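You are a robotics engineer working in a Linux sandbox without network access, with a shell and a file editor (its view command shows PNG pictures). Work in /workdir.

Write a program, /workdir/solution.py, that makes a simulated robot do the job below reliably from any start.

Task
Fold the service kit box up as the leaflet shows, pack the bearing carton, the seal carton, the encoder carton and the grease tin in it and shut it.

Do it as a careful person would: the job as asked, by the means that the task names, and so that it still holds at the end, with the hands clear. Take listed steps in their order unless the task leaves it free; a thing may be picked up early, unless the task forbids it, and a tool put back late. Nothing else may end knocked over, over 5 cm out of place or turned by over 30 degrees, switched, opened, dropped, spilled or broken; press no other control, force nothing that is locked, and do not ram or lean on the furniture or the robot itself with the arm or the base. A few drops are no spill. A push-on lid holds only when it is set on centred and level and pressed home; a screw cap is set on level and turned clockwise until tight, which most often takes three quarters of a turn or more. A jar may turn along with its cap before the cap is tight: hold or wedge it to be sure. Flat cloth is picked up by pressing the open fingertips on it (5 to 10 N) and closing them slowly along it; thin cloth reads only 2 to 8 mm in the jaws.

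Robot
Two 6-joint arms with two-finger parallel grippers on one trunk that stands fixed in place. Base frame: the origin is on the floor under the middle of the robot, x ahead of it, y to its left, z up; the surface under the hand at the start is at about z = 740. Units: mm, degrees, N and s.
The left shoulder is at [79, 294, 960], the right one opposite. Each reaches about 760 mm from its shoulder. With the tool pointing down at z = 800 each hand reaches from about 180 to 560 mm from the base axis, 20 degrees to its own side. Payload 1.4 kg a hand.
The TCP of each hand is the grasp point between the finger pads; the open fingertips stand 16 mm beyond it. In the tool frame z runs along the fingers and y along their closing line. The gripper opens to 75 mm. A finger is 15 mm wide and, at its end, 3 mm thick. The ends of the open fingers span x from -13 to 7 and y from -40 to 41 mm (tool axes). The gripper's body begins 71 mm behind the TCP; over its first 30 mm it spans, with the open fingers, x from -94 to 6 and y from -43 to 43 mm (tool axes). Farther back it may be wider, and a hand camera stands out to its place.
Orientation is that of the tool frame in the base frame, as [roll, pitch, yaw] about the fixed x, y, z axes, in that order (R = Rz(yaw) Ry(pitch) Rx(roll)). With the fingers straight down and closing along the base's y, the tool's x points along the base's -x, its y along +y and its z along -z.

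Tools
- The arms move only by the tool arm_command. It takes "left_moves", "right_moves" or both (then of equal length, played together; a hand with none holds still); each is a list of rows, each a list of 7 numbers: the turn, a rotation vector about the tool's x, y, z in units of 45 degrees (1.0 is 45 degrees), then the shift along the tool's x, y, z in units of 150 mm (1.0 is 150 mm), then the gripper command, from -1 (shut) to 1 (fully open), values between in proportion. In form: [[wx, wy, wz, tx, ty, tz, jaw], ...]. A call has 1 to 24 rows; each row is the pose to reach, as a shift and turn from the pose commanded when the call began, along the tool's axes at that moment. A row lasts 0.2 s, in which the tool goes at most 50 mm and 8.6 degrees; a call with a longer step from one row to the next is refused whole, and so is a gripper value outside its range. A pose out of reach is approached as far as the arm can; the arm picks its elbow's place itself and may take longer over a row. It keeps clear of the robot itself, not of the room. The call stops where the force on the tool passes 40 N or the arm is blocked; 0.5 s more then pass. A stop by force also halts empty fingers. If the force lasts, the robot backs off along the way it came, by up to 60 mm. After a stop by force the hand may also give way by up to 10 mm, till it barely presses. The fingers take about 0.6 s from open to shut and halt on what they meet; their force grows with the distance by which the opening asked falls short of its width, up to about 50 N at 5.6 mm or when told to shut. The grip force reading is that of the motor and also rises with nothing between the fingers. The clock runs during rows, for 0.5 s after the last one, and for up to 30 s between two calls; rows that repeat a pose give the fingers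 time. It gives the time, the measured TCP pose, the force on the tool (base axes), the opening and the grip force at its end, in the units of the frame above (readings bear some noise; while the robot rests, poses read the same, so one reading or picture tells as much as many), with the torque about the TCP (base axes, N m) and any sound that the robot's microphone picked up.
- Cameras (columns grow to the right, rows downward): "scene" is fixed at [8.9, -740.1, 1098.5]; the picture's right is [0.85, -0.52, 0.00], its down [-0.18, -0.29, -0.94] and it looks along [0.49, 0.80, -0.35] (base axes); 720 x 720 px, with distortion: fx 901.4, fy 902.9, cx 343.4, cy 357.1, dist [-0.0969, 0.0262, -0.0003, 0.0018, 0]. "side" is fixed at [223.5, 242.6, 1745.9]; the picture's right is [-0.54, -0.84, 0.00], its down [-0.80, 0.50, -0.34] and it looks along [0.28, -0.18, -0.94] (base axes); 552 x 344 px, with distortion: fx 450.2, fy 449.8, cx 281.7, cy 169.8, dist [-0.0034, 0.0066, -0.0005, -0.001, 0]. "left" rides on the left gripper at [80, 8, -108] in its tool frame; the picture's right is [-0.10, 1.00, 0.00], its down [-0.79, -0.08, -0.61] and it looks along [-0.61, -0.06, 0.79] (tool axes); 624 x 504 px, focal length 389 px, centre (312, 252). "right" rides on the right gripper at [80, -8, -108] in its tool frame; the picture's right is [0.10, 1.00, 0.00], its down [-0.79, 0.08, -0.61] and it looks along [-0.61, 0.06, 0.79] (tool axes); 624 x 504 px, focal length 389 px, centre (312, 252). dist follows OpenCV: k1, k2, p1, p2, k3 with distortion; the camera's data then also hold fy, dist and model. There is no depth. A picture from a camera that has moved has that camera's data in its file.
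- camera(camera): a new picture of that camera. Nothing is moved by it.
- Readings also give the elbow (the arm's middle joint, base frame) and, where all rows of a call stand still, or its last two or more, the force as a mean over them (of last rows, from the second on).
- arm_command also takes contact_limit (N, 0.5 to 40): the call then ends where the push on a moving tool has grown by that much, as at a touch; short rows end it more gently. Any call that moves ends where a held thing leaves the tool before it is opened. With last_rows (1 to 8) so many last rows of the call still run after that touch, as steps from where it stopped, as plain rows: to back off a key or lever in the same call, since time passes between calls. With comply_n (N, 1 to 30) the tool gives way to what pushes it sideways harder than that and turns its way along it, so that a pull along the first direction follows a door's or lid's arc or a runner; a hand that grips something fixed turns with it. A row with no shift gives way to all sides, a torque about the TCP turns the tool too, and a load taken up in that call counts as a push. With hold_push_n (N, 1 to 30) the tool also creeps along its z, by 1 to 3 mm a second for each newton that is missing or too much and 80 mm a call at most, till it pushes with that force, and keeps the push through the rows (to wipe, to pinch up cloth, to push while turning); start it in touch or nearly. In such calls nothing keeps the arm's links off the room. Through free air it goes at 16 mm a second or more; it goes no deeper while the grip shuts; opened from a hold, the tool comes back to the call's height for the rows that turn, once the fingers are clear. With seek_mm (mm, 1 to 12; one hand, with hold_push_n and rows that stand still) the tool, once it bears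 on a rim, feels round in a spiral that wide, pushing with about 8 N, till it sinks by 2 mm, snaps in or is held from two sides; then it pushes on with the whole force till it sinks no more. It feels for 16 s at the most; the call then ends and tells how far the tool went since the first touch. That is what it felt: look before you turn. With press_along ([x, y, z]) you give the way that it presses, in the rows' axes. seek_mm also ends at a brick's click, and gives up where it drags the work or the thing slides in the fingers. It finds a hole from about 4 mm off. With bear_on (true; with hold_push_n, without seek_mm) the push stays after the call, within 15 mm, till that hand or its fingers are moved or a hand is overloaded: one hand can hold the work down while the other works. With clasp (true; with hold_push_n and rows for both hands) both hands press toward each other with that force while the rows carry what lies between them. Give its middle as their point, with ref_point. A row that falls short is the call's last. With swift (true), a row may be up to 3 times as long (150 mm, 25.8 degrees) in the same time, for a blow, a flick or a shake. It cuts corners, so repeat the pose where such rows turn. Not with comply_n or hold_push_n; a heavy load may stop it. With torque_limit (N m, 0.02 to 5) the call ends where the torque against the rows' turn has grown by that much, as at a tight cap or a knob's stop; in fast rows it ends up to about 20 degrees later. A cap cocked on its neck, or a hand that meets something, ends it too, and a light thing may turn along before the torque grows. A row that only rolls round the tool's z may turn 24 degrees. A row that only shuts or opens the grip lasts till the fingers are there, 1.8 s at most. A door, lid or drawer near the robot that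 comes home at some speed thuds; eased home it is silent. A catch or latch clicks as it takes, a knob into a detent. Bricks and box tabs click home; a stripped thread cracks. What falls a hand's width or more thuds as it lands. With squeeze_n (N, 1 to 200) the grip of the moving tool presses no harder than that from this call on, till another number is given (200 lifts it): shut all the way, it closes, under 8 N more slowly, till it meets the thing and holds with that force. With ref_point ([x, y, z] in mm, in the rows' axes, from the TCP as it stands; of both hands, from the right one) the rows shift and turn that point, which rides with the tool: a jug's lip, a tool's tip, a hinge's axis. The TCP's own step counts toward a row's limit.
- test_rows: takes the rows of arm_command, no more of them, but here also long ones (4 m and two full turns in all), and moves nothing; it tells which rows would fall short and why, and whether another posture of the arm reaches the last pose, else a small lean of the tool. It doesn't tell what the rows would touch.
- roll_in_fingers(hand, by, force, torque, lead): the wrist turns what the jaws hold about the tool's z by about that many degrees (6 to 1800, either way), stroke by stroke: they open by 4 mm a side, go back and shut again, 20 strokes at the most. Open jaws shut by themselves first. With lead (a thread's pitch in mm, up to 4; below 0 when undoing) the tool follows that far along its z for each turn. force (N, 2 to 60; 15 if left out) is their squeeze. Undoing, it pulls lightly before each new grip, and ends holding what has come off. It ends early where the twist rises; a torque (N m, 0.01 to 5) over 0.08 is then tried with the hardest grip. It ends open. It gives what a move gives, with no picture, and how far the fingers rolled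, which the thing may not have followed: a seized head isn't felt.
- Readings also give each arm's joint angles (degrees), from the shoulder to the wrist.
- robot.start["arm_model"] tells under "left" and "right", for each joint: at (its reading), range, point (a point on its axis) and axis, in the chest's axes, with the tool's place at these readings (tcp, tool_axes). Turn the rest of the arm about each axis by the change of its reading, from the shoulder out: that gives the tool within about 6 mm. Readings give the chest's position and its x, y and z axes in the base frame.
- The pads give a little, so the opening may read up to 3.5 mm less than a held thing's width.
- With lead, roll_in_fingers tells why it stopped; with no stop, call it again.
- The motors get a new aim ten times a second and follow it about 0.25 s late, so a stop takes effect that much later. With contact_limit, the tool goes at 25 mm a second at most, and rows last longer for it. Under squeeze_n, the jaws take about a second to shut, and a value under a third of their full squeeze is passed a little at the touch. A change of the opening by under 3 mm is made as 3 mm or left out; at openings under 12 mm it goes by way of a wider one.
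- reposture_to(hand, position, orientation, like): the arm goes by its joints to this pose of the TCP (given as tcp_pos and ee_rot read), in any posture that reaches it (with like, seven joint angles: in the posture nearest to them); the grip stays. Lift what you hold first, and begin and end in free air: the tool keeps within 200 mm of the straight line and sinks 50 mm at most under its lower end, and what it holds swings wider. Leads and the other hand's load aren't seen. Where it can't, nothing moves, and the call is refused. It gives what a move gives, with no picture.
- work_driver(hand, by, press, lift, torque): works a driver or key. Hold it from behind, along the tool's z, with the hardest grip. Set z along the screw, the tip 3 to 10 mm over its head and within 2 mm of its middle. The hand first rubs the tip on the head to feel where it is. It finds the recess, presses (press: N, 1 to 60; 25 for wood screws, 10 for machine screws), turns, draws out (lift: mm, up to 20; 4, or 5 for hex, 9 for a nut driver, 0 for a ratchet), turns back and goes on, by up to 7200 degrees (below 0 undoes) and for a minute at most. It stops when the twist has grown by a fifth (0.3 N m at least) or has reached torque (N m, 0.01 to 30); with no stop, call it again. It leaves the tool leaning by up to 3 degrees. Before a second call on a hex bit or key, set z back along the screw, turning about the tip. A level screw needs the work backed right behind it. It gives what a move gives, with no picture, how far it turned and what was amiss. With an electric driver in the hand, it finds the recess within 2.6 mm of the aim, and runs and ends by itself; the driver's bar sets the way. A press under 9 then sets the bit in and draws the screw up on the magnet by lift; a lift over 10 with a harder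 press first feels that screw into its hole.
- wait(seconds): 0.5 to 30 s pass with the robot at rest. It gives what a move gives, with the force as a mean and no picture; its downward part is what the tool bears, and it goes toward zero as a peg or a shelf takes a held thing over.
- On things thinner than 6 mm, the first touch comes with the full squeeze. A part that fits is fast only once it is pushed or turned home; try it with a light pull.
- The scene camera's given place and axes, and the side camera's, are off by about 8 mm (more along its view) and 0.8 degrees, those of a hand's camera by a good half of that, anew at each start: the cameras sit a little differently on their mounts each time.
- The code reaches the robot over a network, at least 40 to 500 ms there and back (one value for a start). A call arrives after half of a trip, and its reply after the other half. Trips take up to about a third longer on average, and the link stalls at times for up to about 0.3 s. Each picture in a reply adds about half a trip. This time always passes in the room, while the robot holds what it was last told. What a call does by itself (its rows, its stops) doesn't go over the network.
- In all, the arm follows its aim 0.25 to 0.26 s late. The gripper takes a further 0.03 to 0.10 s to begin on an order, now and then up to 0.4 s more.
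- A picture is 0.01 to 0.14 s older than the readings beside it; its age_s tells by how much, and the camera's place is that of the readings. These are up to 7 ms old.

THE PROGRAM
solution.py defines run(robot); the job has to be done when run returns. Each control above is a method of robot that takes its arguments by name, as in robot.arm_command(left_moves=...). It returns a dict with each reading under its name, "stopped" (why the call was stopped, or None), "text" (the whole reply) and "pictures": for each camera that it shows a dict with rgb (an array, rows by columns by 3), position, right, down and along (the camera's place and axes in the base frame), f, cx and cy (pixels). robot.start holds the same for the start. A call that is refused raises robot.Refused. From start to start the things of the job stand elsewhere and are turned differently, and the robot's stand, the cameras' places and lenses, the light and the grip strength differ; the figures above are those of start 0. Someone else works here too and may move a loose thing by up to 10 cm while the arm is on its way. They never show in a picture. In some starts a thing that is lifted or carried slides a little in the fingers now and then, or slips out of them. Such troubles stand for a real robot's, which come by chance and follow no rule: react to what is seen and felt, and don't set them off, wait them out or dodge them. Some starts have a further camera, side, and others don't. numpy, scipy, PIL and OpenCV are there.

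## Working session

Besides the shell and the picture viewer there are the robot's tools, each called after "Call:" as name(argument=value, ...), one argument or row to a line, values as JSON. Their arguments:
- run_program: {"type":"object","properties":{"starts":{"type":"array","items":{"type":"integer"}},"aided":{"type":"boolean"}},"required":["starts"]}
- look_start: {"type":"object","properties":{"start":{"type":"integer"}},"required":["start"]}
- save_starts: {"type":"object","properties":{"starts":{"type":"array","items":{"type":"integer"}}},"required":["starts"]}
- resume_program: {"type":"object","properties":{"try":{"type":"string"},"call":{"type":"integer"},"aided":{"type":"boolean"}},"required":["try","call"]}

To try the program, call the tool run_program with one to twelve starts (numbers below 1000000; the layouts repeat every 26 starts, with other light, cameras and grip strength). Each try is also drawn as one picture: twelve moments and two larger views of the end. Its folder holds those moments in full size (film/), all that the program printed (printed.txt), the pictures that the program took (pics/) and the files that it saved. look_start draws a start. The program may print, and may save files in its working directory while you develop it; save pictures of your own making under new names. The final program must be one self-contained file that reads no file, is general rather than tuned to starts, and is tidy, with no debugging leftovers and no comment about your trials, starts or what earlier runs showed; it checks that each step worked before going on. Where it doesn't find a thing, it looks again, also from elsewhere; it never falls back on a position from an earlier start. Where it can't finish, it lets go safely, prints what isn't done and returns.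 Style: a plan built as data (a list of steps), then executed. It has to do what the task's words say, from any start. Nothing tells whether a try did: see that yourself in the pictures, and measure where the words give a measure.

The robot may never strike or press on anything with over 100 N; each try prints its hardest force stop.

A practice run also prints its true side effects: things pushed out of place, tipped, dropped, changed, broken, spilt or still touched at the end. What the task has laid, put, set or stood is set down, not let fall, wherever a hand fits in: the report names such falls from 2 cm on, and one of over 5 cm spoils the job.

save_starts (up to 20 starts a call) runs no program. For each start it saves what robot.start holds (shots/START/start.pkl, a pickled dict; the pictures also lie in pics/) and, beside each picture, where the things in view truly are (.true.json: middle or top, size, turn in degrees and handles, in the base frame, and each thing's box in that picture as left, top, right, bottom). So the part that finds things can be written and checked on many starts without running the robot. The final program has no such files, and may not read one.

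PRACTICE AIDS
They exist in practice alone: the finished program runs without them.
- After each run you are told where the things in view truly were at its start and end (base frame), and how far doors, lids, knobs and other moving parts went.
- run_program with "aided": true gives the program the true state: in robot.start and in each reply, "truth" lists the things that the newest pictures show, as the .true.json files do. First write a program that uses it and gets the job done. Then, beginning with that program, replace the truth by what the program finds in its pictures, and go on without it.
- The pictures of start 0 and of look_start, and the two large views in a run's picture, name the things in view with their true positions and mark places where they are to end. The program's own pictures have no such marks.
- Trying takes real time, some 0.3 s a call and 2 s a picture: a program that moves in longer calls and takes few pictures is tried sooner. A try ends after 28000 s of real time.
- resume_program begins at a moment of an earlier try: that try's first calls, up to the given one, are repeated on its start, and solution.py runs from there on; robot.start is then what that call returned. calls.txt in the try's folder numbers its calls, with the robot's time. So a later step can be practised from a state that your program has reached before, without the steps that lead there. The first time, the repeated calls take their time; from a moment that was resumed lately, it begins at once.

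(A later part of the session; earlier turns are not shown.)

```bash
cd /workdir; cat dev/p7_job.py dev/p7b_twist.py
```

```text
# ----------------------------------------------------------------- the job

class Job:
    """The robot, what it believes about the room, and the moves that all steps share."""

    def __init__(self, robot):
        self.body = Body(robot)
        self.arms = self.body.arms
        self.belief = Belief(self.body)
        self.things = {}

    @property
    def box(self):
        return self.belief.box

    def blocks(self, without=(), box=None):
        things = [block for name, block in self.things.items() if name not in without]
        return panel_blocks(box or self.box, without) + things

    def go(self, hand, end, jaw):
        stops = route(self.body, hand, end, jaw, self.blocks())
        if stops is None:
            return False
        if not self.body.play({hand: [(q, jaw) for q in stops]}):
            raise Trouble(f"the {hand} arm was stopped on its way")
        self.arms[hand].settle()
        return True

    def rest(self, hand):
        if np.abs(inverse(hand, *self.arms[hand].commanded) - REST[hand]).max() > 1 and not self.go(hand, REST[hand], OPEN):
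            raise Trouble(f"the {hand} arm has no clear way back")

    def travel(self, hand, goal):
        """Through free air to a goal."""
        end = self.arms[hand].joints_for(goal)
        if not self.go(hand, end, goal.jaw):
            self.rest(hand)
            if not self.go(hand, end, goal.jaw):
                raise Trouble(f"the {hand} arm has no clear way there")
        self.arms[hand].goal = goal

    def make_room(self, way):
        """Take the other arm back if it stands near where this one is to work."""
        idle = self.arms[other(way.hand)]
        if ball_gaps(way.balls, balls(idle.name, idle.q, idle.jaw)).min() < 70:
            self.rest(idle.name)

    def move(self, hand, *goals, **options):
        self.follow({hand: goals}, **options)

    def follow(self, paths, **options):
        if not self.body.follow(paths, **options):
            raise Trouble(self.body.reply["stopped"] or "a pose was out of reach")

    def aim(self, hand, goal, within=1.2):
        """Go to a goal and take out what the joints' friction leaves. Returns that correction."""
        arm, told = self.arms[hand], goal
        self.move(hand, goal, step=20)
        for _ in range(2):
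            miss = goal.point - arm.at(goal.offset)
            if np.linalg.norm(miss) < within:
                break
            told = told.shifted(0.8 * miss, axes=turned_by(0.6 * turn_of(goal.axes @ arm.pose()[1].T)) @ told.axes)
            self.move(hand, told)
        return told.point - goal.point

    def plan(self, ways, without=(), box=None):
        ways = rank(self.body, ways, self.blocks(without, box))
        if not ways:
            raise Trouble("it is out of reach")
        return ways


# ------------------------------------------------------------ holding down

def tip_point(lean, across=0.0):
    """The corner of the fingertips that touches first."""
    return vec(np.interp(lean, (-5, 5), (-5, 6)), across, TIP)


def pin_ways(box, spots, weight, push=np.zeros(3)):
    """Ways to press the open fingertips on one of the spots of a panel that lies flat."""
    ways = []
    for facing, lean in product(range(0, 360, 24), (-20, 0, 18, 32, 43)):
        axes = tool_axes(facing, lean)
        for (u, v), hand in product(spots, HANDS):
            down = Goal(box.at(u, v), axes, OPEN, tip_point(lean), -weight * EZ)
            ways.append(Way(hand, [down, bracing(down, push), down.slack().shifted(75 * EZ)], 0.3 * abs(lean - 10) / 30, (u, v)))
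    return ways


def pin(job, way):
    down = way.goals[0]
    job.travel(way.hand, way.goals[-1])
    job.move(way.hand, down.slack().shifted(8 * EZ), down.slack(), down, step=20)
    landed = job.arms[way.hand].at(down.offset)
    if abs(landed[2] - down.point[2]) > 9:
        raise Trouble("the holding hand did not land on the card")
    return replace(down, point=vec(*landed[:2], down.point[2]))


def unpin(job, hand, down):
    job.move(hand, down.slack(), down.slack().shifted(75 * EZ), step=40)


def bracing(down, force):
    """The holding hand's goal while the other one pushes on the box with `force`."""
    return replace(down, force=down.force - 0.7 * force * (1, 1, 0))


# ----------------------------------------------------------------- creases

def crease_moment(name, angle):
    """N mm that it takes to fold a crease this far."""
    length = np.ptp(PANELS[name].outline @ PANELS[name].axis)
    stiffness = 0.025 if name == "top" else 0.04 if PANELS[name].axis[0] else 0.092
    return stiffness * length * min(angle, 0.38 * angle + 10.5)


def family(name):
    """A panel and all that hang on it."""
    return [n for k, n in enumerate(PANELS) if CARRIED_BY[k, list(PANELS).index(name)]]


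class Crease:
    """A place on a crease, and the hand's stance over it: jaws across the crease."""

    def __init__(self, box, name, along, camera=1, lean=0.0):
        panel = PANELS[name]
        r, t = box.frames()[panel.parent]
        self.name, self.stance, self.camera, self.lean = name, (along, camera, lean), camera, lean
        self.point = r @ (panel.pivot + along * np.abs(panel.axis)) + t
        self.axis, self.up = r @ panel.axis, r[:, 2]
        self.out = np.cross(self.up, self.axis)
        self.upright = np.column_stack([camera * self.axis, -camera * self.out, -self.up]) @ rot(EY, -lean)

    def ray(self, angle):
        return self.out * cosd(angle) + self.up * sind(angle)

    def axes(self, roll):
        """The hand's body rolls toward the inside of the fold."""
        return rot(self.axis, roll) @ self.upright

    def inner_tip(self, width):
        return tip_point(self.lean, self.camera * width / 2)

    def outer_tip(self, width):
        return tip_point(self.lean, -self.camera * width / 2)


def stances(box, name, places, leans=(-25, -10, 0, 15, 30, 42)):
    for along, camera, lean in product(places, (1, -1), leans):
        yield Crease(box, name, along, camera, lean), 0.4 * abs(lean - 10) / 30


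def lift_path(crease, length, begin, end):
    """The outer finger's pad pushes on the panel's edge and takes it up."""
    def goal(angle, pushing):
        force = crease_moment(crease.name, angle) / length * crease.ray(angle + 90) * (angle > begin)
        if begin < 8:
            point, roll = crease.point + length * crease.ray(angle) - 1.5 * crease.ray(angle + 90), angle * 0.4 - 6
            force = force - 15 * crease.ray(angle) + 2 * crease.up
        else:
            below = min(length * sind(begin) - 3, 14)
            point, roll = crease.point + length * crease.ray(angle) - below * crease.up, angle * 0.1 - 5
            force = force - (12 * crease.ray(angle) if angle > begin else 4 * crease.out)
        return Goal(point, crease.axes(roll), OPEN, crease.outer_tip(OPEN), force * pushing)

    beside = goal(begin, 0).shifted(7 * crease.out)
    return [beside] + [goal(angle, 1) for angle in np.linspace(begin, end, 7)]


def lift_edge(job, name, length, places, spots):
    """Start a fold: one hand holds the blank down, the other takes the panel's edge up."""
    box, ways = job.box, []
    for (crease, cost), hand in product(stances(box, name, places), HANDS):
        path = lift_path(crease, length, 0, 45)
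        ways.append(Way(hand, [path[0].shifted(50 * EZ), path[0], path[1], path[-1], lift_path(crease, length, 15, 80)[-1]], cost, crease))
    crease = ways[0].detail
    off_line = lambda worker, helper: ((helper.goals[0].point - worker.detail.point) @ crease.axis / 45) ** 2
    worker, helper = best_pair(job.plan(ways, family(name))[:30], job.plan(pin_ways(box, spots, 21, -16 * crease.out)), off_line)
    hand, arm = worker.hand, job.arms[worker.hand]
    job.note("lift", name, hand, worker.detail.stance, "%.1f %.1f" % (worker.cost, helper.cost), helper.detail)
    job.make_room(helper)
    down = pin(job, helper)
    job.travel(hand, worker.goals[0])
    for _ in range(4):
        job.look(hand)
        begin = job.box.angles[name]
        if begin > 30:
            break
        crease = Crease(job.box, name, *worker.detail.stance)
        beside, *path = lift_path(crease, length, begin, 45 if begin < 8 else 80)
        shift = job.aim(hand, beside.shifted(6 * EZ)) * (1, 1, 0)
        weight = -4 * EZ * (begin < 8)
        touch = path[0].shifted(shift, force=weight - 3 * crease.out)
        job.move(hand, beside.shifted(shift, force=weight), touch, step=8)
        job.note("touch", hand, crease)
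        path = [replace(path[0], force=path[0].force * (1, 1, 0) + weight)] + path
        job.follow({hand: [g.shifted(shift) for g in path], helper.hand: [bracing(down, g.force) for g in path]}, step=25)
        job.note("up", hand, crease)
        job.follow({hand: [path[-1].slack(), replace(worker.goals[0], point=beside.point + 45 * EZ + 10 * crease.out)], helper.hand: [down]}, step=45)
    unpin(job, helper.hand, down)


def fold_path(crease, length, begin, inside, top=55.0):
    """The inner finger stands on the parent panel and the hand rolls over it while the jaws close."""
    foot = crease.point - inside * crease.out + CARD / 2 * crease.up
    last = inside * cosd(top)
    path = []
    for roll in np.linspace(0, top, 4):
        rise = min((length * sind(begin) + inside * sind(roll)) / length, 1)
        width = max(last, length * math.sqrt(1 - rise ** 2) + inside * cosd(roll))
        force = -22 * (1 - roll / 200) * crease.up - 2 * crease.out
        path.append(Goal(foot, crease.axes(roll), last if roll < top else 0, crease.inner_tip(width), force))
    return path


def fold_over(job, name, length, places, begin):
    """Fold a panel that has been started far enough for it to stay near upright."""
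    box, ways = job.box, []
    inside = min(OPEN - 8 - length * cosd(begin), 0.8 * length)
    above = lambda crease, foot, height: Goal(foot + height * crease.up, crease.axes(0), OPEN, crease.inner_tip(OPEN))
    for (crease, cost), hand, top in product(stances(box, name, places), HANDS, (55, 50, 45)):
        path = fold_path(crease, length, begin, inside, top)
        ways.append(Way(hand, [above(crease, path[0].point, 70), path[0], path[-1]], cost + (55 - top) / 5, (crease.stance, top)))
    way = job.plan(ways, family(name))[0]
    hand, arm, (stance, top) = way.hand, job.arms[way.hand], way.detail
    job.note("fold", name, hand, way.detail, "%.1f" % way.cost)
    job.make_room(way)
    job.travel(hand, way.goals[0])
    job.look(hand)
    crease = Crease(job.box, name, *stance)
    foot = fold_path(crease, length, begin, inside)[0].point
    stand = above(crease, foot + job.aim(hand, above(crease, foot, length * sind(begin) + 8)) * (1, 1, 0), 0)
    job.move(hand, stand, replace(stand, force=-8 * crease.up), step=12, hold=1)
    path = fold_path(crease, length, begin, (crease.point - arm.at(stand.offset)) @ crease.out, top)
    path = [g.shifted(crease.axis * ((arm.at(stand.offset) - g.point) @ crease.axis)) for g in path]
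    job.move(hand, replace(path[0], force=-12 * crease.up), hold=4, squeeze_n=5)
    job.note("touch", hand, crease)
    for goal, squeeze, hold in zip(path, (12, 17, 24, 35), (1, 1, 1, 6)):
        job.move(hand, goal, turn=4, hold=hold, squeeze_n=squeeze)
        job.note("roll", hand, crease)
    width, foot = arm.width, arm.at(crease.inner_tip(arm.width))
    widths = np.minimum(width + np.linspace(10, 90, 8), OPEN)
    job.move(hand, *[Goal(foot, crease.axes(roll), w, crease.inner_tip(w), -5 * crease.up)
                     for roll, w in zip(np.linspace(top - 6, 0, 8), widths)],
             above(crease, foot + 8 * crease.out, 8), above(crease, foot + 8 * crease.out, 85))
    job.look(hand)


def pinch_path(crease, length, inside, begin, weight=27.0):
    """The inner finger stands on the parent panel. The outer one is squeezed to the panel's
    edge and takes it up as the hand rolls."""
    foot, path = crease.point - inside * crease.out + CARD / 2 * crease.up, []
    below = min(length * sind(begin), 12)
    for angle in np.arange(begin, 90, 6):
        span = crease.point + length * crease.ray(angle) - CARD / 2 * crease.ray(angle + 90) - foot
        width = math.sqrt(span @ span - below ** 2)
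        roll = math.degrees(math.atan2(span @ crease.up, span @ crease.out) - math.atan2(below, width))
        lift = crease_moment(crease.name, angle - 0.7 * begin) / length * crease.ray(angle + 90)
        if roll < (32 if begin < 8 else 45):
            path.append(Goal(foot, crease.axes(roll), 0, crease.inner_tip(width), -weight * crease.up, np.cross(span, lift) / 1000))
    return [replace(path[0], moment=np.cross(12 * crease.out, path[0].force) / 1000)] + path[1:]


def pinch_up(job, name, length, places, squeeze=18):
    box, ways = job.box, []
    above = lambda crease, foot, height: Goal(foot + height * crease.up, crease.axes(-2.3), OPEN, crease.inner_tip(OPEN))
    for (crease, cost), hand in product(stances(box, name, places), HANDS):
        path = [replace(g, jaw=length + 20) for g in pinch_path(crease, length, OPEN - length - 7, 10)]
        ways.append(Way(hand, [above(crease, path[0].point, 70), path[0], path[1], path[-1]], cost, crease))
    way = job.plan(ways, family(name))[0]
    hand, arm = way.hand, job.arms[way.hand]
    job.note("pinch", name, hand, way.detail.stance, "%.1f" % way.cost)
    job.make_room(way)
    job.travel(hand, way.goals[0])
    for _ in range(5):
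        job.look(hand)
        begin = job.box.angles[name]
        if begin > 30:
            break
        crease = Crease(job.box, name, *way.detail.stance)
        foot = pinch_path(crease, length, OPEN - length * cosd(begin) - 7, begin)[0].point
        stand = above(crease, foot + job.aim(hand, above(crease, foot, 8 + length * sind(begin))) * (1, 1, 0), 0)
        both = replace(stand, force=-13 * crease.up, moment=np.cross(30 * crease.out, -13 * crease.up) / 1000)
        job.move(hand, stand, both, step=12)
        job.move(hand, replace(both, jaw=0, offset=crease.inner_tip(OPEN - 6)), hold=2, squeeze_n=5)
        job.note("touch", hand, crease)
        path = pinch_path(crease, length, arm.width - length * cosd(begin), begin)
        shift = (arm.at(crease.inner_tip(arm.width)) - path[0].point) * (1, 1, 0)
        path = [g.shifted(shift) for g in path]
        job.move(hand, path[0])
        job.move(hand, *path, turn=8, step=45, squeeze_n=squeeze)
        job.note("roll", hand, crease)
        foot = arm.at(crease.inner_tip(arm.width))
        job.move(hand, Goal(foot, crease.axes(15), OPEN, crease.inner_tip(OPEN), -5 * crease.up), above(crease, foot, 8), above(crease, foot, 70))


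# --------------------------------------------------------- sliding the box

def wall_grip(box, name, stance, jaw):
    """Fingers on both faces of a standing wall."""
    crease, angle = Crease(box, name, *stance), min(box.angles[name], 90)
    return Goal(crease.point + 24 * crease.ray(angle), crease.axes(angle - 90), jaw, vec(0, 0, TIP))


def slide(job, centre, yaw):
    """Take the box by a side wall and slide it over the table."""
    box, goal, ways = job.box, replace(job.box, centre=np.asarray(centre, float), yaw=yaw), []
    for name, hand in product([n for n in ("side+", "side-") if box.angles[n] > 60], HANDS):
        for crease, cost in stances(box, name, (-35, 0, 35)):
            here, there = (wall_grip(b, name, crease.stance, 36) for b in (box, goal))
            ways.append(Way(hand, [here.shifted(60 * EZ), here], cost, (name, crease.stance)))
            ways.append(Way(hand, [there.shifted(60 * EZ), there], cost, (name, crease.stance)))
    ends = {(w.hand, w.detail): w.cost for w in job.plan(ways[1::2], box=goal, without=("side+", "side-"))}
    way = min(job.plan(ways[::2], ("side+", "side-")), key=lambda w: w.cost + ends.get((w.hand, w.detail), 100))
    hand, arm = way.hand, job.arms[way.hand]
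    job.note("slide", hand, way.detail, "%.1f" % way.cost)
    job.make_room(way)
    job.travel(hand, way.goals[0])
    job.look(hand)
    here, there = (wall_grip(b, *way.detail, 36) for b in (job.box, goal))
    shift = job.aim(hand, here.shifted(40 * EZ))
    job.move(hand, here.shifted(shift), step=20)
    job.move(hand, here.shifted(shift, jaw=0), hold=3, squeeze_n=35)
    there = there.shifted(arm.at() - here.point, jaw=0)
    job.move(hand, there, step=15, turn=3)
    there = there.shifted(job.aim(hand, there, 2.5), jaw=36)
    job.move(hand, there, there, there.shifted(60 * EZ))
    job.look(hand)


# ------------------------------------------------ panels on upright creases

def twist_goal(box, name, grip, angle, jaw):
    """The fingers come down along the crease and lie on both faces of the panel."""
    along, radius, camera, lean = grip
    crease = Crease(box, name, along)
    down, ray = -np.sign(crease.axis[2]) * crease.axis, crease.ray(angle)
    axes = np.column_stack([camera * ray, camera * np.cross(down, ray), down]) @ rot(EY, -lean)
    return Goal(crease.point + radius * ray, axes, jaw, vec(0, 0, TIP))


def turn_in(job, name, along, radius, spots, end=141.0):
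    """Pinch a panel and twist it in, while the other hand holds the box down."""
    box, parent, ways = job.box, PANELS[name].parent, []
    for ahead, tilt, camera, lean in product((0, 25), (0, 8, 16), (1, -1), (-30, -15, 0, 15, 30)):
        begin = box.angles[name] + ahead
        grip, held = (along, radius, camera, lean), box.folded({parent: box.angles[parent] + tilt})
        goals = [twist_goal(held, name, grip, angle, jaw)
                 for angle, jaw in ((begin, 45 + ahead), (45, 3), (80, 26), (115, 3), (end, 3))]
        goals += [goals[0].shifted(65 * EZ), goals[2].shifted(65 * EZ)]
        ways += [Way(hand, goals, ahead / 60 + tilt / 30 + abs(lean) / 60, (grip, tilt, begin)) for hand in HANDS]
    afar = lambda worker, helper: np.linalg.norm(helper.goals[0].point - worker.goals[2].point) / 300
    worker, helper = best_pair(job.plan(ways, [name])[:20], job.plan(pin_ways(box, spots, 14)), afar)
    hand, (grip, tilt, begin) = worker.hand, worker.detail
    job.note("twist", name, hand, worker.detail, "%.1f %.1f" % (worker.cost, helper.cost), helper.detail)
    job.make_room(helper)
    down = pin(job, helper)
    job.travel(hand, worker.goals[-2])
    job.look(hand)
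    box = job.box
    held = box.folded({parent: box.angles[parent] + tilt})
    at = lambda angle, jaw: twist_goal(held, name, grip, angle, jaw)
    astride = replace(at(begin, worker.goals[0].jaw), point=twist_goal(box, name, grip, begin, 0).point)
    shift = job.aim(hand, astride.shifted(34 * EZ))
    job.move(hand, astride.shifted(shift), step=15)
    job.move(hand, astride.shifted(shift, jaw=0), hold=3, squeeze_n=30)
    job.note("pinched", job.arms[hand].width, job.spy.angles())
    job.move(hand, *[at(angle, 0) for angle in np.linspace(begin, end, 19)], turn=8.4, hold=12)
    job.note("twisted", job.arms[hand].width, job.arms[hand].load.round(), job.spy.angles())
    job.move(hand, *[at(angle, 0) for angle in np.linspace(end, 80, 9)], turn=8.4)
    free = replace(at(77, 26), point=twist_goal(box, name, grip, 77, 26).point)
    job.move(hand, at(80, 26), free, free.shifted(65 * EZ))
    job.look(hand)
    unpin(job, helper.hand, down)


def turn_ear(job, name):
    across, end = (1 if name.endswith("+") else -1), (1 if name.startswith("back") else -1)
    turn_in(job, name, across * 119, 40, [(u, -end * v) for u in (-45, 0, 45) for v in (30, 110, 160)])
```

```bash
cd /workdir; cat dev/p7c_hem.py dev/p7d_lid.py dev/dbg.py dev/x3.py dev/mk.sh dev/tr.sh dev/fake.py tmp/d.py tmp/body.txt
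```

```text
# ----------------------------------------------------- the rolled front wall
# Its state is the front wall's angle and the curl: the sum of the two creases of its top.
# The first of these is the softer one and bends first.

def curled(box, wall, curl):
    top = min(0.83 * curl, 88)
    return box.folded({"front": wall, "top": top, "inner": curl - top})


def hem_start(box, crease):
    """The outer finger's pad takes the inner wall's edge off the table."""
    def goal(curl):
        point = curled(box, curl / 12, curl).on("inner", crease.stance[0], -192.2, -1.5)
        force = 1.4 * crease_moment("top", 0.83 * curl) / 58 * crease.ray(curl + 90) - 7 * crease.ray(curl) + 2 * EZ * (curl > 0)
        return Goal(point, crease.axes(curl * 0.3 - 6), OPEN, crease.outer_tip(OPEN), force)

    return [goal(0).slack().shifted(7 * crease.out)] + [goal(curl) for curl in np.linspace(0, 66, 7)]


def hem_curl(box, crease):
    """The inner finger curls the top, which brings the front wall off the table."""
    wall0, curl0 = box.angles["front"], box.angles["top"] + box.angles["inner"]
    shapes = [(6, 40, 3), (12, 58, 4), (20, 75, 4), (32, 86, 5), (50, 90, 6)]
    path = []
    for wall, curl, push in [(wall0, curl0, 0)] + [s for s in shapes if s[0] + s[1] > wall0 + curl0 + 10 or s is shapes[-1]]:
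        shape = curled(box, wall, curl)
        if wall + curl < 90:
            point = shape.on("inner", crease.stance[0], -192.2, -1.5)
            point[2] = max(point[2] - 15, TABLE + 6)
        else:
            point = shape.on("inner", crease.stance[0], -ROLL_V - 33, -1.5)
        roll = -np.interp(wall + curl, (25, 110), (1, 12))
        path.append(Goal(point, crease.axes(roll), OPEN, crease.inner_tip(OPEN + 3), -push * crease.out))
    return [path[0].shifted(12 * crease.out)] + path


def hem_raise(crease):
    """The outer finger slides under the front wall and stands it up."""
    def goal(point, force, wall=0):
        return Goal(point, crease.axes(-60 - wall / 10), OPEN, crease.outer_tip(OPEN), force)

    path = [goal(crease.point + far * crease.out + high * EZ, np.zeros(3)) for far, high in ((85, 8), (60, 6), (42, 8))]
    for wall in (28, 42, 56, 68, 78, 85, 89):
        normal = crease.ray(wall + 90)
        path.append(goal(crease.point + 36 * crease.ray(wall) - 1.5 * normal, 0.12 * (wall - 28) * normal, wall))
    return path


def hem_close(box, crease):
    """The outer finger backs the front wall while the jaws close on the inner wall."""
    path = []
    for curl in (50, 65, 80, 92, 104, 116, 128, 140, 160, 180):
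        outer = crease.point + np.interp(curl, (50, 120, 180), (36, 30, 22)) * EZ + 2 * crease.out
        span = curled(box, 90, curl).on("inner", crease.stance[0], -ROLL_V - 33, -1.5) - outer
        width, roll = np.linalg.norm(span), -math.degrees(math.atan2(span[2], -span @ crease.out)) * (curl < 150)
        force = -np.interp(curl, (50, 90), (7, 4)) * crease.out - np.interp(curl, (50, 100), (1, 6)) * EZ
        path.append(Goal(outer, crease.axes(roll), width - 2, crease.outer_tip(width), force))
    return path


def roll_front(job):
    box, ways = job.box, []
    for (crease, cost), hand in product(stances(box, "front", (-15, 0, 15), (-20, -8, 8, 20, 32)), HANDS):
        start, curl, up, close = hem_start(box, crease), hem_curl(box, crease), hem_raise(crease), hem_close(box, crease)
        ways.append(Way(hand, [start[0].shifted(60 * EZ), start[0], start[-1], curl[-1], up[0], up[-1], close[4], close[-1],
                               close[-1].slack(jaw=40).shifted(80 * EZ)], cost, crease))
    spots = list(product((-20, 0, 20), (15, 30, 45)))
    far_back = lambda worker, helper: (helper.detail[1] / 45) ** 2 + ((helper.detail[0] - worker.detail.stance[0]) / 40) ** 2
    worker, helper = best_pair(job.plan(ways, family("front"))[:30], job.plan(pin_ways(box, spots, 23, -17 * crease.out)), far_back)
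    hand, arm = worker.hand, job.arms[worker.hand]
    job.note("hem", hand, worker.detail.stance, "%.1f %.1f" % (worker.cost, helper.cost), helper.detail)
    job.make_room(helper)
    down = pin(job, helper)

    def braced(path, shift, **options):
        job.follow({hand: [g.shifted(shift) for g in path], helper.hand: [bracing(down, g.force) for g in path]}, **options)
        job.note("", hand, crease)
        return path[-1].point - arm.at(path[-1].offset)

    job.travel(hand, worker.goals[0])
    for _ in range(5):
        job.look(hand)
        box = job.box
        crease = Crease(box, "front", *worker.detail.stance)
        if box.angles["front"] > 14:
            break
        if box.on("inner", 0, -192.2)[2] < TABLE + 15:
            beside, *path = hem_start(box, crease)
            shift = job.aim(hand, beside.shifted(6 * EZ)) * (1, 1, 0)
            job.move(hand, beside.shifted(shift, force=-4 * EZ), path[0].shifted(shift, force=-4 * EZ - 3 * crease.out), step=8)
            braced([replace(path[0], force=path[0].force - 4 * EZ)] + path, shift, step=25)
            away = [path[-1].slack().shifted(15 * crease.out), worker.goals[0].shifted(10 * crease.out)]
        else:
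            beside, *path = hem_curl(box, crease)
            job.move(hand, beside.shifted(50 * EZ))
            braced(path, job.aim(hand, beside), step=20, hold=3)
            away = [path[-1].slack().shifted(85 * crease.out + 10 * EZ)]
        job.follow({hand: away, helper.hand: [down]}, step=45)
    path = hem_raise(crease)
    job.move(hand, path[0].shifted(25 * EZ + 30 * crease.out))
    shift = job.aim(hand, path[0])
    for goal in path[2:]:
        shift = shift + 0.6 * braced([goal], shift, step=20)
    job.look("scene"); job.ck()
    for goal in hem_close(box, crease):
        shift = shift + 0.6 * braced([goal], shift, step=15, hold=1, squeeze_n=45)
        shift *= min(1, 30 / np.linalg.norm(shift))
    braced([replace(goal, jaw=0)], shift, hold=6, squeeze_n=200)
    job.look("scene")
    free = goal.slack(jaw=40, offset=crease.outer_tip(10))
    job.follow({hand: [replace(goal, jaw=40, offset=free.offset), free, free.shifted(80 * EZ)], helper.hand: [down]}, step=25)
    job.look(hand)
    unpin(job, helper.hand, down)


# ------------------------------------------------------------------ the lid

def raise_back(job):
    """One hand holds the floor down, the other takes the lid up by its flap."""
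    def path(box, stance, end, give):
        shapes = [box.folded({"back": back, "flap": box.angles["flap"] - give * back / end})
                  for back in np.linspace(box.angles["back"], end, 10)]
        return [wall_grip(shape, "flap", stance, 0) for shape in shapes]

    box, ways = job.box, []
    for (crease, cost), hand, end, give in product(stances(box, "flap", (-25, 0, 25)), HANDS, (90, 75, 60), (0, 15)):
        goals = path(box, crease.stance, end, give)
        start, free = replace(goals[0], jaw=36), replace(path(box, crease.stance, 0.6 * (end - 17), 0)[-1], jaw=36)
        goals = [start.shifted(-55 * start.axes[:, 2]), start, goals[5], goals[-1], free.shifted(-55 * free.axes[:, 2])]
        ways.append(Way(hand, goals, cost + (90 - end) / 15 + give / 30, (crease.stance, end, give)))
    spots = list(product((-25, 0, 25), (-30, 0)))
    worker, helper = best_pair(job.plan(ways, family("back"))[:60], job.plan(pin_ways(box, spots, 14)))
    hand, (stance, end, give) = worker.hand, worker.detail
    job.note("raise", hand, worker.detail, "%.1f %.1f" % (worker.cost, helper.cost), helper.detail)
    job.make_room(helper)
    down = pin(job, helper)
    job.travel(hand, worker.goals[0])
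    job.look(hand)
    box = job.box
    goals = path(box, stance, end, give)
    start = replace(goals[0], jaw=36)
    shift = job.aim(hand, start.shifted(-35 * start.axes[:, 2]))
    job.move(hand, start.shifted(shift), step=20)
    job.move(hand, goals[0].shifted(shift), hold=3, squeeze_n=20)
    job.move(hand, *goals)
    job.aim(hand, goals[-1], 3)
    job.note("raised", job.arms[hand].load.round(), job.spy.angles())
    goals = path(box, stance, 0.65 * (end - 17), 0)
    free = replace(goals[-1], jaw=36)
    job.move(hand, *[g for g in path(box, stance, end, give)[::-1] if g.point[2] > free.point[2]], goals[-1], free, free, free.shifted(-55 * free.axes[:, 2]))
    job.look(hand)
    unpin(job, helper.hand, down)


# ---- development aids
import pickle, os, glob
class Spy:
    """Wraps the robot: counts calls, keeps the truth, logs."""
    def __init__(s, robot):
        s.r=robot; s.start=robot.start; s.Refused=robot.Refused; s.n=0; s.T={}; s.log=[]; s.take(robot.start); s.f=open('trace.txt','w')
    def take(s, r):
        for t in r.get('truth') or []: s.T[t['name'].replace('service kit box','').strip()]=t
    def __getattr__(s, name):
        def call(**kw):
            r=getattr(s.r,name)(**kw); s.n+=1; s.take(r)
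            s.log.append((s.n,name,{k:v for k,v in r.items() if k!='pictures'},{c:{k:v for k,v in p.items() if k!='rgb'} for c,p in (r.get('pictures') or {}).items()}))
            for x in r['text'].split('\n'):
                if 'reach' in x or 'heard' in x or 'leant' in x or x.startswith('stopped'): s.say('   !',x[:150])
            return r
        return call
    def say(s,*a):
        print(s.n,*a,file=s.f); s.f.flush()
    def ang(s,*names): return '/'.join('%.0f'%s.T[x]['now'] if x in s.T else '?' for x in names)
    def box(s):
        t=s.T['']; return vec(t['centre'][0],t['centre'][1],743),t['yaw']
    def angles(s):
        t=s.T['']; return ' '.join(f"{''.join(w[0] for w in k.split())}={v['now']:.0f}" for k,v in s.T.items() if 'now' in v and abs(v['now'])>1.5)+f" box {t['centre']} {t['yaw']} {t['tilt']}"
    def dump(s): pickle.dump(s.log,open('log.pkl','wb'))
def checkpoint(spy,b,extra=None):
    pickle.dump(({h:a.__dict__ for h,a in b.arms.items()} and {h:{k:(v.__dict__ if isinstance(v,Goal) else v) for k,v in a.__dict__.items()} for h,a in b.arms.items()},spy.T,extra),open(f'ck_{spy.n}.pkl','wb')); spy.say('CHECKPOINT',spy.n)
def restore(spy,b,run,n):
    A,T,extra=pickle.load(open(glob.glob(f'/workdir/runs/{run}_*')[0]+f'/ck_{n}.pkl','rb')); spy.T=T; spy.n=n
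    for h,d in A.items():
        b.arms[h].__dict__.update(d); b.arms[h].goal=Goal(**d['goal'])
    return extra


TRUE={'side-':'left side','side+':'right side','front ear-':'left front ear','front ear+':'right front ear','back ear-':'left back ear','back ear+':'right back ear','front':'front wall','top':'wall top','inner':'inner wall','back':'back wall','lid':'lid','wing-':'left lid wing','wing+':'right lid wing','flap':'lid flap'}
import time
def defl(a): return '%.0fmm %.0f°'%(np.linalg.norm(a.commanded[0]-a.read_tcp),np.linalg.norm(turn_of(a.commanded[1].T@a.read_axes)))
class Aided(Job):
    def __init__(s,spy):
        if not {'left','right'}<=set(spy.start.get('pictures') or {}): spy.start=pickle.load(open('/workdir/shots/17/start.pkl','rb'))
        super().__init__(spy); s.spy=spy; s.t0=time.time()
        x,cov=pickle.load(open('/workdir/tmp/belief_17.pkl','rb'))
        for h,a in s.arms.items(): a.error=x[BLOCK[h]][:12].copy(); a.settle()
        s.sync()
    def sync(s):
        T=s.spy.T
        if '' not in T: return
        t=T['']; s.belief.x[54:57]=[t['centre'][0]-.3,t['centre'][1]+.2,t['yaw']]
        for n in TRUE: s.belief.x[FOLD[n]]=T.get(TRUE[n],{'now':0})['now']
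        for n,t in T.items():
            if 'carton' in n or 'tin' in n: s.things[n]=Block(vec(*t['centre']),rot(EZ,t['yaw']),vec(*t['size'])/2)
    def look(s,*cams):
        for c in cams:
            p=s.body.picture(c); pickle.dump((c,p,dict(s.spy.T),{h:(a.q,a.width) for h,a in s.arms.items()}),open(f'snap_{s.spy.n}.pkl','wb'))
        s.sync(); s.spy.say('look',s.spy.angles(),'t=%.0f/%.0f'%(s.body.reply['time'],time.time()-s.t0))
    def note(s,tag,*a):
        if len(a)==2 and isinstance(a[1],Crease):
            h,c=a; m=s.arms[h]; o=s.arms[other(h)]; R=m.pose()[1]; f=lambda off:'(%.0f,%.0f)'%((m.at(off)-c.point)@c.out,(m.at(off)-c.point)@c.up)
            s.spy.say('  ',tag,'out',f(c.outer_tip(m.width)),'in',f(c.inner_tip(m.width)),'ph%.0f'%math.degrees(math.atan2(R[:,2]@c.out,-R[:,2]@c.up)),'w%.0f S%.0f'%(m.width,m.grip),m.load.round().astype(int).tolist(),defl(m),'|',o.load.round().astype(int).tolist(),s.spy.angles().split(' box')[0],s.spy.T['']['centre'],s.spy.T['']['yaw'])
        else: s.spy.say(tag,*a)
    def ck(s): checkpoint(s.spy,s.body)
    def back(s,run,n): restore(s.spy,s.body,run,n); s.sync()
cd /workdir; (cat dev/p1_math.py dev/p1b_shape.py dev/p2_robot.py dev/p3_box.py dev/p4_see.py dev/p5_belief.py dev/p6_plan.py dev/p7*.py dev/dbg.py dev/x3.py; echo; echo "def work(job):"; sed 's/^/    /'; cat <<G
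def run(robot):
    spy=Spy(robot); job=Aided(spy)
    try: work(job)
    except Trouble as e: spy.say('TROUBLE',e); job.look('scene')
    finally: spy.dump()
G
) > solution.py
cd /workdir; date +%T; cat $(ls -d runs/* | tail -1)/trace.txt | sed -E "s/ (${1:-xx})=[-0-9]+//g; s/\.0//g" | cut -c1-200
"""A kinematic stand-in for the robot, to check planning without a try."""
import sys,os,time,pickle,json,numpy as np
sys.path.insert(0,'/workdir'); sys.path.insert(0,'/workdir/dev'); os.chdir('/workdir/tmp')
import solution as S, util
from scipy.spatial.transform import Rotation as Ro
class Fake:
    Refused=ValueError
    def __init__(s,i,run=None,n=None):
        s.start=util.load(i); s.start['truth']=list(util.truth(i).values()); s.r={k:v for k,v in s.start.items() if k not in('pictures','truth')}; s.r.update(text='',stopped=None)
        if run:
            import glob; A=pickle.load(open(glob.glob(f'/workdir/runs/{run}_*')[0]+f'/ck_{n}.pkl','rb'))[0]
            for h in A: s.r[h+'_tcp_pos']=A[h]['commanded'][0]; s.r[h+'_ee_rot']=Ro.from_matrix(A[h]['commanded'][1]).as_euler('xyz',degrees=True)
    def arm_command(s,left_moves=None,right_moves=None,**k):
        for h,m in (('left',left_moves),('right',right_moves)):
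            if m:
                R=Ro.from_euler('xyz',s.r[h+'_ee_rot'],degrees=True).as_matrix(); x=np.array(m[-1])
                s.r[h+'_tcp_pos']=s.r[h+'_tcp_pos']+R@x[3:6]*150; s.r[h+'_ee_rot']=Ro.from_matrix(R@S.turned_by(x[:3]*45)).as_euler('xyz',degrees=True); s.r[h+'_grip_width']=(x[6]+1)*37.5
                n=len(m)
        s.r['time']+=.2*n+.5; return dict(s.r)
    def camera(s,camera): return dict(s.r,pictures={camera:s.start['pictures'][camera]})
    def wait(s,seconds): return dict(s.r)
def pin(job,way):
    down=way.goals[0]; job.travel(way.hand,way.goals[-1]); job.move(way.hand,down.slack()); return down
S.pin=pin
t=time.time(); S.run(Fake(int(sys.argv[1]),*sys.argv[2:4])); print(''.join(l[:170].rstrip()+'\n' for l in open('trace.txt') if l.split()[1] not in('look',) and '  ' not in l[:8]),'%.0f s'%(time.time()-t))
import sys; sys.path.insert(0,'/workdir'); sys.path.insert(0,'/workdir/dev')
import os; os.chdir('/workdir/tmp')
from solution import *
import util
np.set_printoptions(precision=1,suppress=True,linewidth=170)
class F:
    Refused=ValueError
    def __init__(s,i): s.start=util.load(i); s.start['truth']=list(util.truth(i).values())
def mkjob(i=17): return Aided(Spy(F(i)))
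job.back('053',370)
raise_back(job)
job.rest('left'); job.rest('right'); job.look('scene')
job.ck()
```

```bash
cd /workdir; cat dev/p4_see.py dev/p5_belief.py; cat dev/vis.py dev/util.py dev/sheet.py
```

```text
# ------------------------------------------------------------------ vision

@dataclass
class Camera:
    position: np.ndarray
    axes: np.ndarray  # columns: right, down, along
    focal: np.ndarray
    centre: np.ndarray
    distortion: np.ndarray

    @classmethod
    def of(cls, picture):
        u, _, v = np.linalg.svd(np.column_stack([picture[k] for k in ("right", "down", "along")]))
        return cls(np.array(picture["position"], float), u @ v, vec(picture["f"], picture.get("fy", picture["f"])),
                   vec(picture["cx"], picture["cy"]), np.array(picture.get("dist", np.zeros(5)), float))

    def moved(self, change):
        """Shifted and turned along its own axes."""
        return replace(self, position=self.position + self.axes @ change[:3], axes=self.axes @ turned_by(change[3:]))

    def depth(self, points):
        return (points - self.position) @ self.axes[:, 2]

    def project(self, points):
        p = (points - self.position) @ self.axes
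        return p[..., :2] / np.maximum(p[..., 2:], 10.0) * self.focal + self.centre

    def on_level(self, pixels, z):
        rays = np.concatenate([(pixels - self.centre) / self.focal, np.ones_like(pixels[..., :1])], -1) @ self.axes.T
        return self.position + rays * ((z - self.position[2]) / np.minimum(rays[..., 2:], -1e-3))


CARD_TINT, TABLE_TINT, GREY_TINT = vec(0.43, 0.12), vec(-0.35, 0.04), vec(0.04, 0.02)


def tints(rgb):
    """Red against blue, and green against both: neither depends on the brightness."""
    r, g, b = np.log(rgb + 8).transpose(2, 0, 1)
    return np.dstack([r - b, 2 * g - r - b])


def colour_cast(tint):
    """The camera's cast, and the share of the picture that bears it out."""
    tint = tint[::3, ::3].reshape(-1, 2)
    casts = np.arange(-0.33, 0.33, 0.01)[:, None]
    card, table, grey = (np.abs(tint[:, 0] - t[0] - casts) < 0.04 for t in (CARD_TINT, TABLE_TINT, GREY_TINT))
    k = (card.mean(1) ** 0.25 + table.mean(1) ** 0.25 + 0.5 * grey.mean(1) ** 0.25).argmax()
    offsets = np.vstack([tint[card[k]] - CARD_TINT, tint[table[k]] - TABLE_TINT, np.zeros(2)])
    return np.median(offsets, 0), min(card[k].mean(), table[k].mean())


class View:
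    """A picture freed of distortion. Its warmth is 1 on card, -1 on the table and 0 on grey."""

    def __init__(self, name, picture, casts):
        self.name, self.camera = name, Camera.of(picture)
        rgb, c = np.ascontiguousarray(picture["rgb"]), self.camera
        if c.distortion.any():
            rgb = cv2.undistort(rgb, np.array([[c.focal[0], 0, c.centre[0]], [0, c.focal[1], c.centre[1]], [0, 0, 1]]), c.distortion)
        self.rgb = cv2.GaussianBlur(rgb.astype(np.float32), (0, 0), 0.7)
        tint = tints(self.rgb)
        casts[name] = max(casts.get(name, (0, -1)), colour_cast(tint), key=lambda cast: cast[1])
        self.tint = (tint - casts[name][0]).astype(np.float32)
        self.light = np.log(self.rgb.mean(2) + 8)
        self.warmth = (self.tint[..., 0] - GREY_TINT[0]) / (CARD_TINT[0] - GREY_TINT[0])
        self.warmth = self.warmth.astype(np.float32)
        self.size = vec(rgb.shape[1], rgb.shape[0])

    def sample(self, image, pixels):
        flat = pixels.reshape(1, -1, 2).astype(np.float32)
        out = np.concatenate([cv2.remap(image, flat[:, k:k + 30000], None, cv2.INTER_LINEAR)[0]
                              for k in range(0, flat.shape[1], 30000)])
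        return out.reshape(pixels.shape[:-1] + image.shape[2:])

    def shows(self, pixels, margin=3):
        return ((pixels > margin) & (pixels < self.size - 1 - margin)).all(-1)


def edge_samples(spacing=5.0):
    """Points along the panels' edges: panel index, place, direction."""
    rows = []
    for k, p in enumerate(PANELS.values()):
        for a, b in zip(p.outline, np.roll(p.outline, -1, 0)):
            count = int(np.linalg.norm(b - a) / spacing)
            rows += [(k, a + (b - a) * (i + 0.5) / count, unit(b - a)) for i in range(count)]
    return [np.array(column) for column in zip(*rows)]


EDGE_PANEL, EDGE_PLACE, EDGE_ALONG = edge_samples()


def placed(box, panels, places):
    frames = box.frames()
    r, t = (np.array([frames[n][k] for n in PANELS]) for k in (0, 1))
    return apply(r[panels], places) + t[panels]


def silhouette(box, camera, size, scale=1.0):
    mask = np.zeros((int(size[1] * scale), int(size[0] * scale)), np.uint8)
    for slab in box.slabs().values():
        if camera.depth(slab).max() > 20:
            for face in camera.project(slab):
                corners = np.clip(((face + 0.5) * scale - 0.5) * 8, -1e5, 1e5)
                cv2.fillPoly(mask, [corners.round().astype(np.int32)], 1, shift=3)
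    return mask


def match_outline(view, camera, box, reach):
    """Pair points of the model's outline with the nearest step from card to table colour."""
    out = np.cross(EDGE_ALONG, EZ)
    faces = [EDGE_PLACE + k * CARD / 2 * EZ for k in (1, -1)]
    upper, lower, ahead, beyond = (placed(box, EDGE_PANEL, p) for p in (*faces, faces[0] + EDGE_ALONG, faces[0] + out))
    pixel = camera.project(upper)
    along = camera.project(ahead) - pixel
    normal = along[:, ::-1] * (1, -1) / np.maximum(np.linalg.norm(along, axis=1, keepdims=True), 1e-6)
    normal *= np.sign(((camera.project(beyond) - pixel) * normal).sum(1))[:, None]
    low = ((camera.project(lower) - pixel) * normal).sum(1) > 0
    places = np.where(low[:, None], faces[1], faces[0])
    pixel = np.where(low[:, None], camera.project(lower), pixel)
    mask = silhouette(box, camera, view.size).astype(np.float32)
    keep = view.shows(pixel) & (camera.depth(upper) > 40)
    for distance in (2.5, 5):
        keep &= view.sample(mask, pixel + distance * normal) < 0.3
    steps = np.arange(-reach - 3, reach + 3.1, 0.5)
    lines = pixel[:, None] + steps[:, None] * normal[:, None]
    warmth = view.sample(view.warmth, lines)
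    inside, outside = warmth[:, :-12], warmth[:, 12:]
    drop = (warmth[:, 4:-8] - warmth[:, 8:-4]) * (inside > 0.4) * (outside < -0.5) * view.shows(lines[:, 6:-6])
    best = (drop * (1 - 0.5 * np.abs(steps[6:-6]) / reach)).argmax(1)
    rows = np.arange(len(best))
    keep &= drop[rows, best] > 0.45
    near = np.clip(best[:, None] + np.arange(-3, 4), 0, drop.shape[1] - 1)
    weight = np.maximum(drop[rows[:, None], near], 1e-6) ** 2
    found = pixel + normal * ((steps[6:-6][near] * weight).sum(1) / weight.sum(1))[:, None]
    return EDGE_PANEL[keep], places[keep], found[keep], normal[keep]


def fingertips(view, expected):
    """The tips of the open fingers, where they stand out against card or table."""
    found = []
    for x, y in expected.astype(int):
        window = np.s_[y - 36:y + 70, x - 40:x + 40]
        finger = (np.abs(view.warmth[window]) < 0.55).astype(np.uint8)
        finger = cv2.morphologyEx(finger, cv2.MORPH_OPEN, np.ones((5, 5)))
        labels = cv2.connectedComponents(finger)[1]
        finger = labels == np.bincount(labels[-1], weights=finger[-1]).argmax()
        widths = finger.sum(1)
        top = (widths > 0).argmax()
        if 3 < top < 68 and 10 <= widths[top + 8] <= 21 and 22 <= widths[top + 24] <= 38:
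            found.append(vec(x - 40 + np.nonzero(finger[top:top + 4])[1].mean(), y - 36 + top))
    return np.array(found) if len(found) == 2 else None


# ------------------------------------------------------------------ belief
# One Kalman filter holds the errors of the arms and cameras, the box's place and its folds.

BLOCK = {"left": np.s_[0:18], "right": np.s_[18:36], "scene": np.s_[36:42], "side": np.s_[42:48],
         "blur": np.s_[48:54], "place": np.s_[54:57], "folds": np.s_[57:57 + len(PANELS)]}
FOLD = {name: 57 + k for k, name in enumerate(PANELS)}
ARM_DOUBT = vec(1, 1.5, 1.5, 2.5, 2.5, 2, 6, 6, 5, 0.7, 0.9, 0.4, 3.5, 3.5, 4.5, 0.4, 0.4, 0.4)
CAMERA_DOUBT = vec(6, 6, 9, 0.6, 0.6, 0.6)
PICTURE_DOUBT = vec(0.3, 0.3, 0.3, 0.1, 0.1, 0.1)
FINGER_APEX = np.array([[4.1, -39.5, TIP], [4.1, 39.5, TIP]])


def carried_by():
    """For each pair of panels, whether the first turns with the second's crease."""
    names = list(PANELS)
    table = np.zeros((len(names), len(names)))
    for k, name in enumerate(names):
        while name != "floor":
            table[k, names.index(name)] = 1
            name = PANELS[name].parent
    return table


CARRIED_BY = carried_by()


class Belief:
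    def __init__(self, body):
        self.body, self.casts, self.mounts, self.seen_at = body, {}, {}, {}
        self.x = np.zeros(BLOCK["folds"].stop)
        self.cov = np.diag(np.r_[ARM_DOUBT, ARM_DOUBT, CAMERA_DOUBT, CAMERA_DOUBT, PICTURE_DOUBT,
                                 30, 30, 10, np.full(len(PANELS), 0.2)] ** 2)
        for h, arm in body.arms.items():
            c = Camera.of(body.robot.start["pictures"][h])
            self.mounts[h] = arm.read_axes.T @ (c.position - arm.read_tcp), arm.read_axes.T @ c.axes
            self.seen_at[h] = arm.q

    @property
    def box(self):
        return self.box_of(self.x)

    @staticmethod
    def box_of(x):
        return Box(x[54:56].copy(), x[56], dict(zip(PANELS, x[BLOCK["folds"]])))

    def assume(self, index, value, doubt):
        self.x[index] = value
        self.cov[index, :] = self.cov[:, index] = 0
        index = np.arange(len(self.x))[index]
        self.cov[index, index] = np.square(doubt)

    def loosen(self, index, doubt):
        index = np.arange(len(self.x))[index]
        self.cov[index, index] += np.square(doubt)

    def view(self, name, picture=None):
        view = View(name, picture or self.body.picture(name), self.casts)
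        if name in HANDS:
            place, axes = self.mounts[name]
            tool = view.camera.axes @ axes.T
            view.q = inverse(name, view.camera.position - tool @ place, tool)
            view.width = self.body.arms[name].width
        return view

    def camera(self, view, x=None):
        x = self.x if x is None else x
        error, camera = x[BLOCK[view.name]], view.camera
        if view.name in HANDS:
            (tcp, tool), (place, axes) = true_pose(view.name, view.q, error), self.mounts[view.name]
            camera = replace(camera, position=tcp + tool @ place, axes=tool @ axes)
        return camera.moved(error[-6:])

    def drift(self, view):
        """What the error model leaves out grows with the way that the joints have gone."""
        if view.name in HANDS:
            way = np.sqrt(np.abs(view.q - self.seen_at[view.name]) / 30)
            self.loosen(BLOCK[view.name], np.r_[way * (0.05, 0.08, 0.08, 0.15, 0.15, 0.1), np.zeros(12)])
            self.seen_at[view.name] = view.q

    def learn_mount(self, view):
        """Place a hand's camera by where it sees the open fingertips."""
        place, axes = self.mounts[view.name]
        camera = replace(view.camera, position=place, axes=axes)
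        found = fingertips(view, camera.project(FINGER_APEX)) if view.width > OPEN - 1 else None
        if found is None:
            return False
        mount = np.arange(len(self.x))[BLOCK[view.name]][-6:]
        tips = lambda change: camera.moved(change).project(FINGER_APEX).ravel()
        slope = np.zeros((4, len(self.x)))
        slope[:, mount] = np.transpose([tips(self.x[mount] + e) - tips(self.x[mount]) for e in np.eye(6)])
        gain = self.cov @ slope.T @ np.linalg.inv(slope @ self.cov @ slope.T + 1.5 ** 2 * np.eye(4))
        self.x = self.x + gain @ (found.ravel() - tips(self.x[mount]))
        self.cov = self.cov - gain @ slope @ self.cov
        return True

    def slopes(self, view, x, panels, places, normals):
        """Pixels of points on the box, and how they move along their normals with the state."""
        box, steady = self.box_of(x), self.camera(view, x)
        camera, points = steady.moved(x[BLOCK["blur"]]), placed(box, panels, places)
        pixels = camera.project(points)
        local = np.column_stack([normals * camera.focal, -(normals * (pixels - camera.centre)).sum(1)])
        pull = local @ camera.axes.T / np.maximum(camera.depth(points), 10)[:, None]
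        about = lambda centre: np.radians(np.cross(points - centre, pull))
        by_camera = -np.hstack([pull, about(camera.position)])
        slope = np.zeros((len(points), len(x)))
        for k in range(len(x))[BLOCK[view.name]]:
            other = self.camera(view, x + 0.01 * (np.arange(len(x)) == k))
            slope[:, k] = by_camera @ np.r_[other.position - steady.position, turn_of(other.axes @ steady.axes.T)] / 0.01
        slope[:, BLOCK["blur"]] = np.hstack([by_camera[:, :3] @ camera.axes, by_camera[:, 3:] @ camera.axes])
        slope[:, BLOCK["place"]] = np.column_stack([pull[:, :2], about(box.at(0, 0))[:, 2]])
        for k, (name, (r, t)) in enumerate(list(box.frames().items())[1:]):
            slope[:, FOLD[name]] = about(r @ PANELS[name].pivot + t) @ r @ PANELS[name].axis * CARRIED_BY[panels, k]
        return pixels, slope

    def fit(self, view, reaches=(24, 16, 10, 6, 4, 3)):
        """Draw the model onto the picture's edges. Returns the share of them that agree."""
        self.drift(view)
        self.assume(BLOCK["blur"], 0, PICTURE_DOUBT)
        prior, x = np.linalg.inv(self.cov), self.x.copy()
        for reach in reaches:
            camera = self.camera(view, x).moved(x[BLOCK["blur"]])
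            panels, places, found, normals = match_outline(view, camera, self.box_of(x), reach)
            if len(found) < 12:
                return 0.0
            for _ in range(2):
                pixels, slope = self.slopes(view, x, panels, places, normals)
                miss, scale = ((pixels - found) * normals).sum(1), max(0.7, reach / 4)
                weight = 1 / (scale ** 2 + miss ** 2) / 4
                information = prior + slope.T @ (slope * weight[:, None])
                x = x - np.linalg.solve(information, slope.T @ (weight * miss) + prior @ (x - self.x))
        self.x, self.cov = x, np.linalg.inv(information)
        for h, arm in self.body.arms.items():
            arm.error = x[BLOCK[h]][:12].copy()
        return float((np.abs(miss) < 1.5).mean())
import sys; sys.path.insert(0,'/workdir/dev')
for f in ('p1_math','p1b_shape','p2_robot','p3_box','p4_see','p5_belief'): exec(open(f'/workdir/dev/{f}.py').read())
from util import *
np.set_printoptions(precision=1,suppress=True,linewidth=170)
def pnp(view,box,cam=None,sched=(45,30,20,12,8,5,3,3)):
    c0=cam or view.camera; x=np.zeros(6); sig=vec(15,15,15,5,5,5)
    for reach in sched:
        k,pl,found,nrm=match_outline(view,c0.moved(x),box,reach)
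        if len(k)<15: return None
        P=placed(box,k,pl); f=lambda x:((c0.moved(x).project(P)-found)*nrm).sum(1)
        for _ in range(3):
            r=f(x); J=np.array([(f(x+e*1e-3)-r)/1e-3 for e in np.eye(6)]).T
            s=max(0.7,reach/4); w=1/(1+(r/s)**2)/s**2/3
            H=J.T@(J*w[:,None])+np.diag(1/sig**2); x=x-np.linalg.solve(H,J.T@(w*r)+x/sig**2)
    return c0.moved(x),x,np.sqrt(np.diag(np.linalg.inv(H))),len(k),np.median(np.abs(f(x)))
def overlay(view,cam,box):
    im=view.rgb.astype(np.uint8).copy()
    for s in box.slabs().values():
        if cam.depth(s).min()>20: cv2.polylines(im,[(cam.project(s[0])*8).astype(np.int32)],True,(255,0,255),1,cv2.LINE_AA,3)
    return im
import json,pickle,numpy as np,cv2
def load(i): return pickle.load(open(f'/workdir/shots/{i}/start.pkl','rb'))
def truth(i):
    T={}
    for c in ['scene','left','right','side']:
        try:
            for t in json.load(open(f'/workdir/shots/{i}/pics/000_{c}.true.json'))['things']: T[t['name']]=t
        except FileNotFoundError: pass
    return T
def box_truth(i):
    T=truth(i); b=T['service kit box']; c=np.array(b['centre'],float); y=np.radians(b['yaw'])
    if 'service kit box lid flap' in T and 'service kit box inner wall' in T:
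        d=np.array(T['service kit box lid flap']['centre'])-np.array(T['service kit box inner wall']['centre']); y=np.arctan2(d[1],d[0])-np.pi/2
    return c,y
def proj(p,P):
    P=np.asarray(P,float); d=P-np.array(p['position'])
    z=d@np.array(p['along']); x=d@np.array(p['right'])/z; y=d@np.array(p['down'])/z
    if 'dist' in p:
        k1,k2,p1,p2,k3=p['dist']; r2=x*x+y*y; s=1+k1*r2+k2*r2**2+k3*r2**3
        x,y=x*s+2*p1*x*y+p2*(r2+2*x*x), y*s+p1*(r2+2*y*y)+2*p2*x*y
    return np.stack([p['f']*x+p['cx'],p.get('fy',p['f'])*y+p['cy']],-1)
def loadpic(path):
    p=json.load(open(path.replace('.png','.json'))); p['rgb']=cv2.imread(path)[:,:,::-1].copy()
    for k in ('position','right','down','along'): p[k]=np.array(p[k])
    return p
def save(name,rgb): cv2.imwrite('/workdir/tmp/'+name+'.png',np.ascontiguousarray(rgb[:,:,::-1]) if rgb.ndim==3 else rgb)
import sys,glob,cv2,numpy as np,re
run=sorted(glob.glob(f'/workdir/runs/{sys.argv[1]}*'))[-1]; pat=sys.argv[2] if len(sys.argv)>2 else ''
lo=int(sys.argv[3]) if len(sys.argv)>3 else 1; hi=int(sys.argv[4]) if len(sys.argv)>4 else 99999
W=int(sys.argv[5]) if len(sys.argv)>5 else 600; C=int(sys.argv[6]) if len(sys.argv)>6 else 3
fs=[f for f in glob.glob(run+'/pics/*.png') if re.search(pat,f.split('/')[-1]) and lo<=int(f.split('/')[-1].split('_')[0])<=hi]
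fs.sort(key=lambda f:int(f.split('/')[-1].split('_')[0]))
ims=[]
for f in fs:
    im=cv2.imread(f); s=W/im.shape[1]; im=cv2.resize(im,None,fx=s,fy=s,interpolation=cv2.INTER_AREA); im=im[:,:W]
    cv2.putText(im,f.split('/')[-1][:-4],(5,18),0,0.6,(0,255,255),2); ims.append(im)
rows=[]
for i in range(0,len(ims),C):
    r=ims[i:i+C]; H=max(x.shape[0] for x in r); o=np.zeros((H,W*C,3),np.uint8)
    for k,x in enumerate(r): o[:x.shape[0],k*W:k*W+x.shape[1]]=x
    rows.append(o)
cv2.imwrite('/workdir/tmp/s.png',np.vstack(rows)); print(run,len(ims))
```

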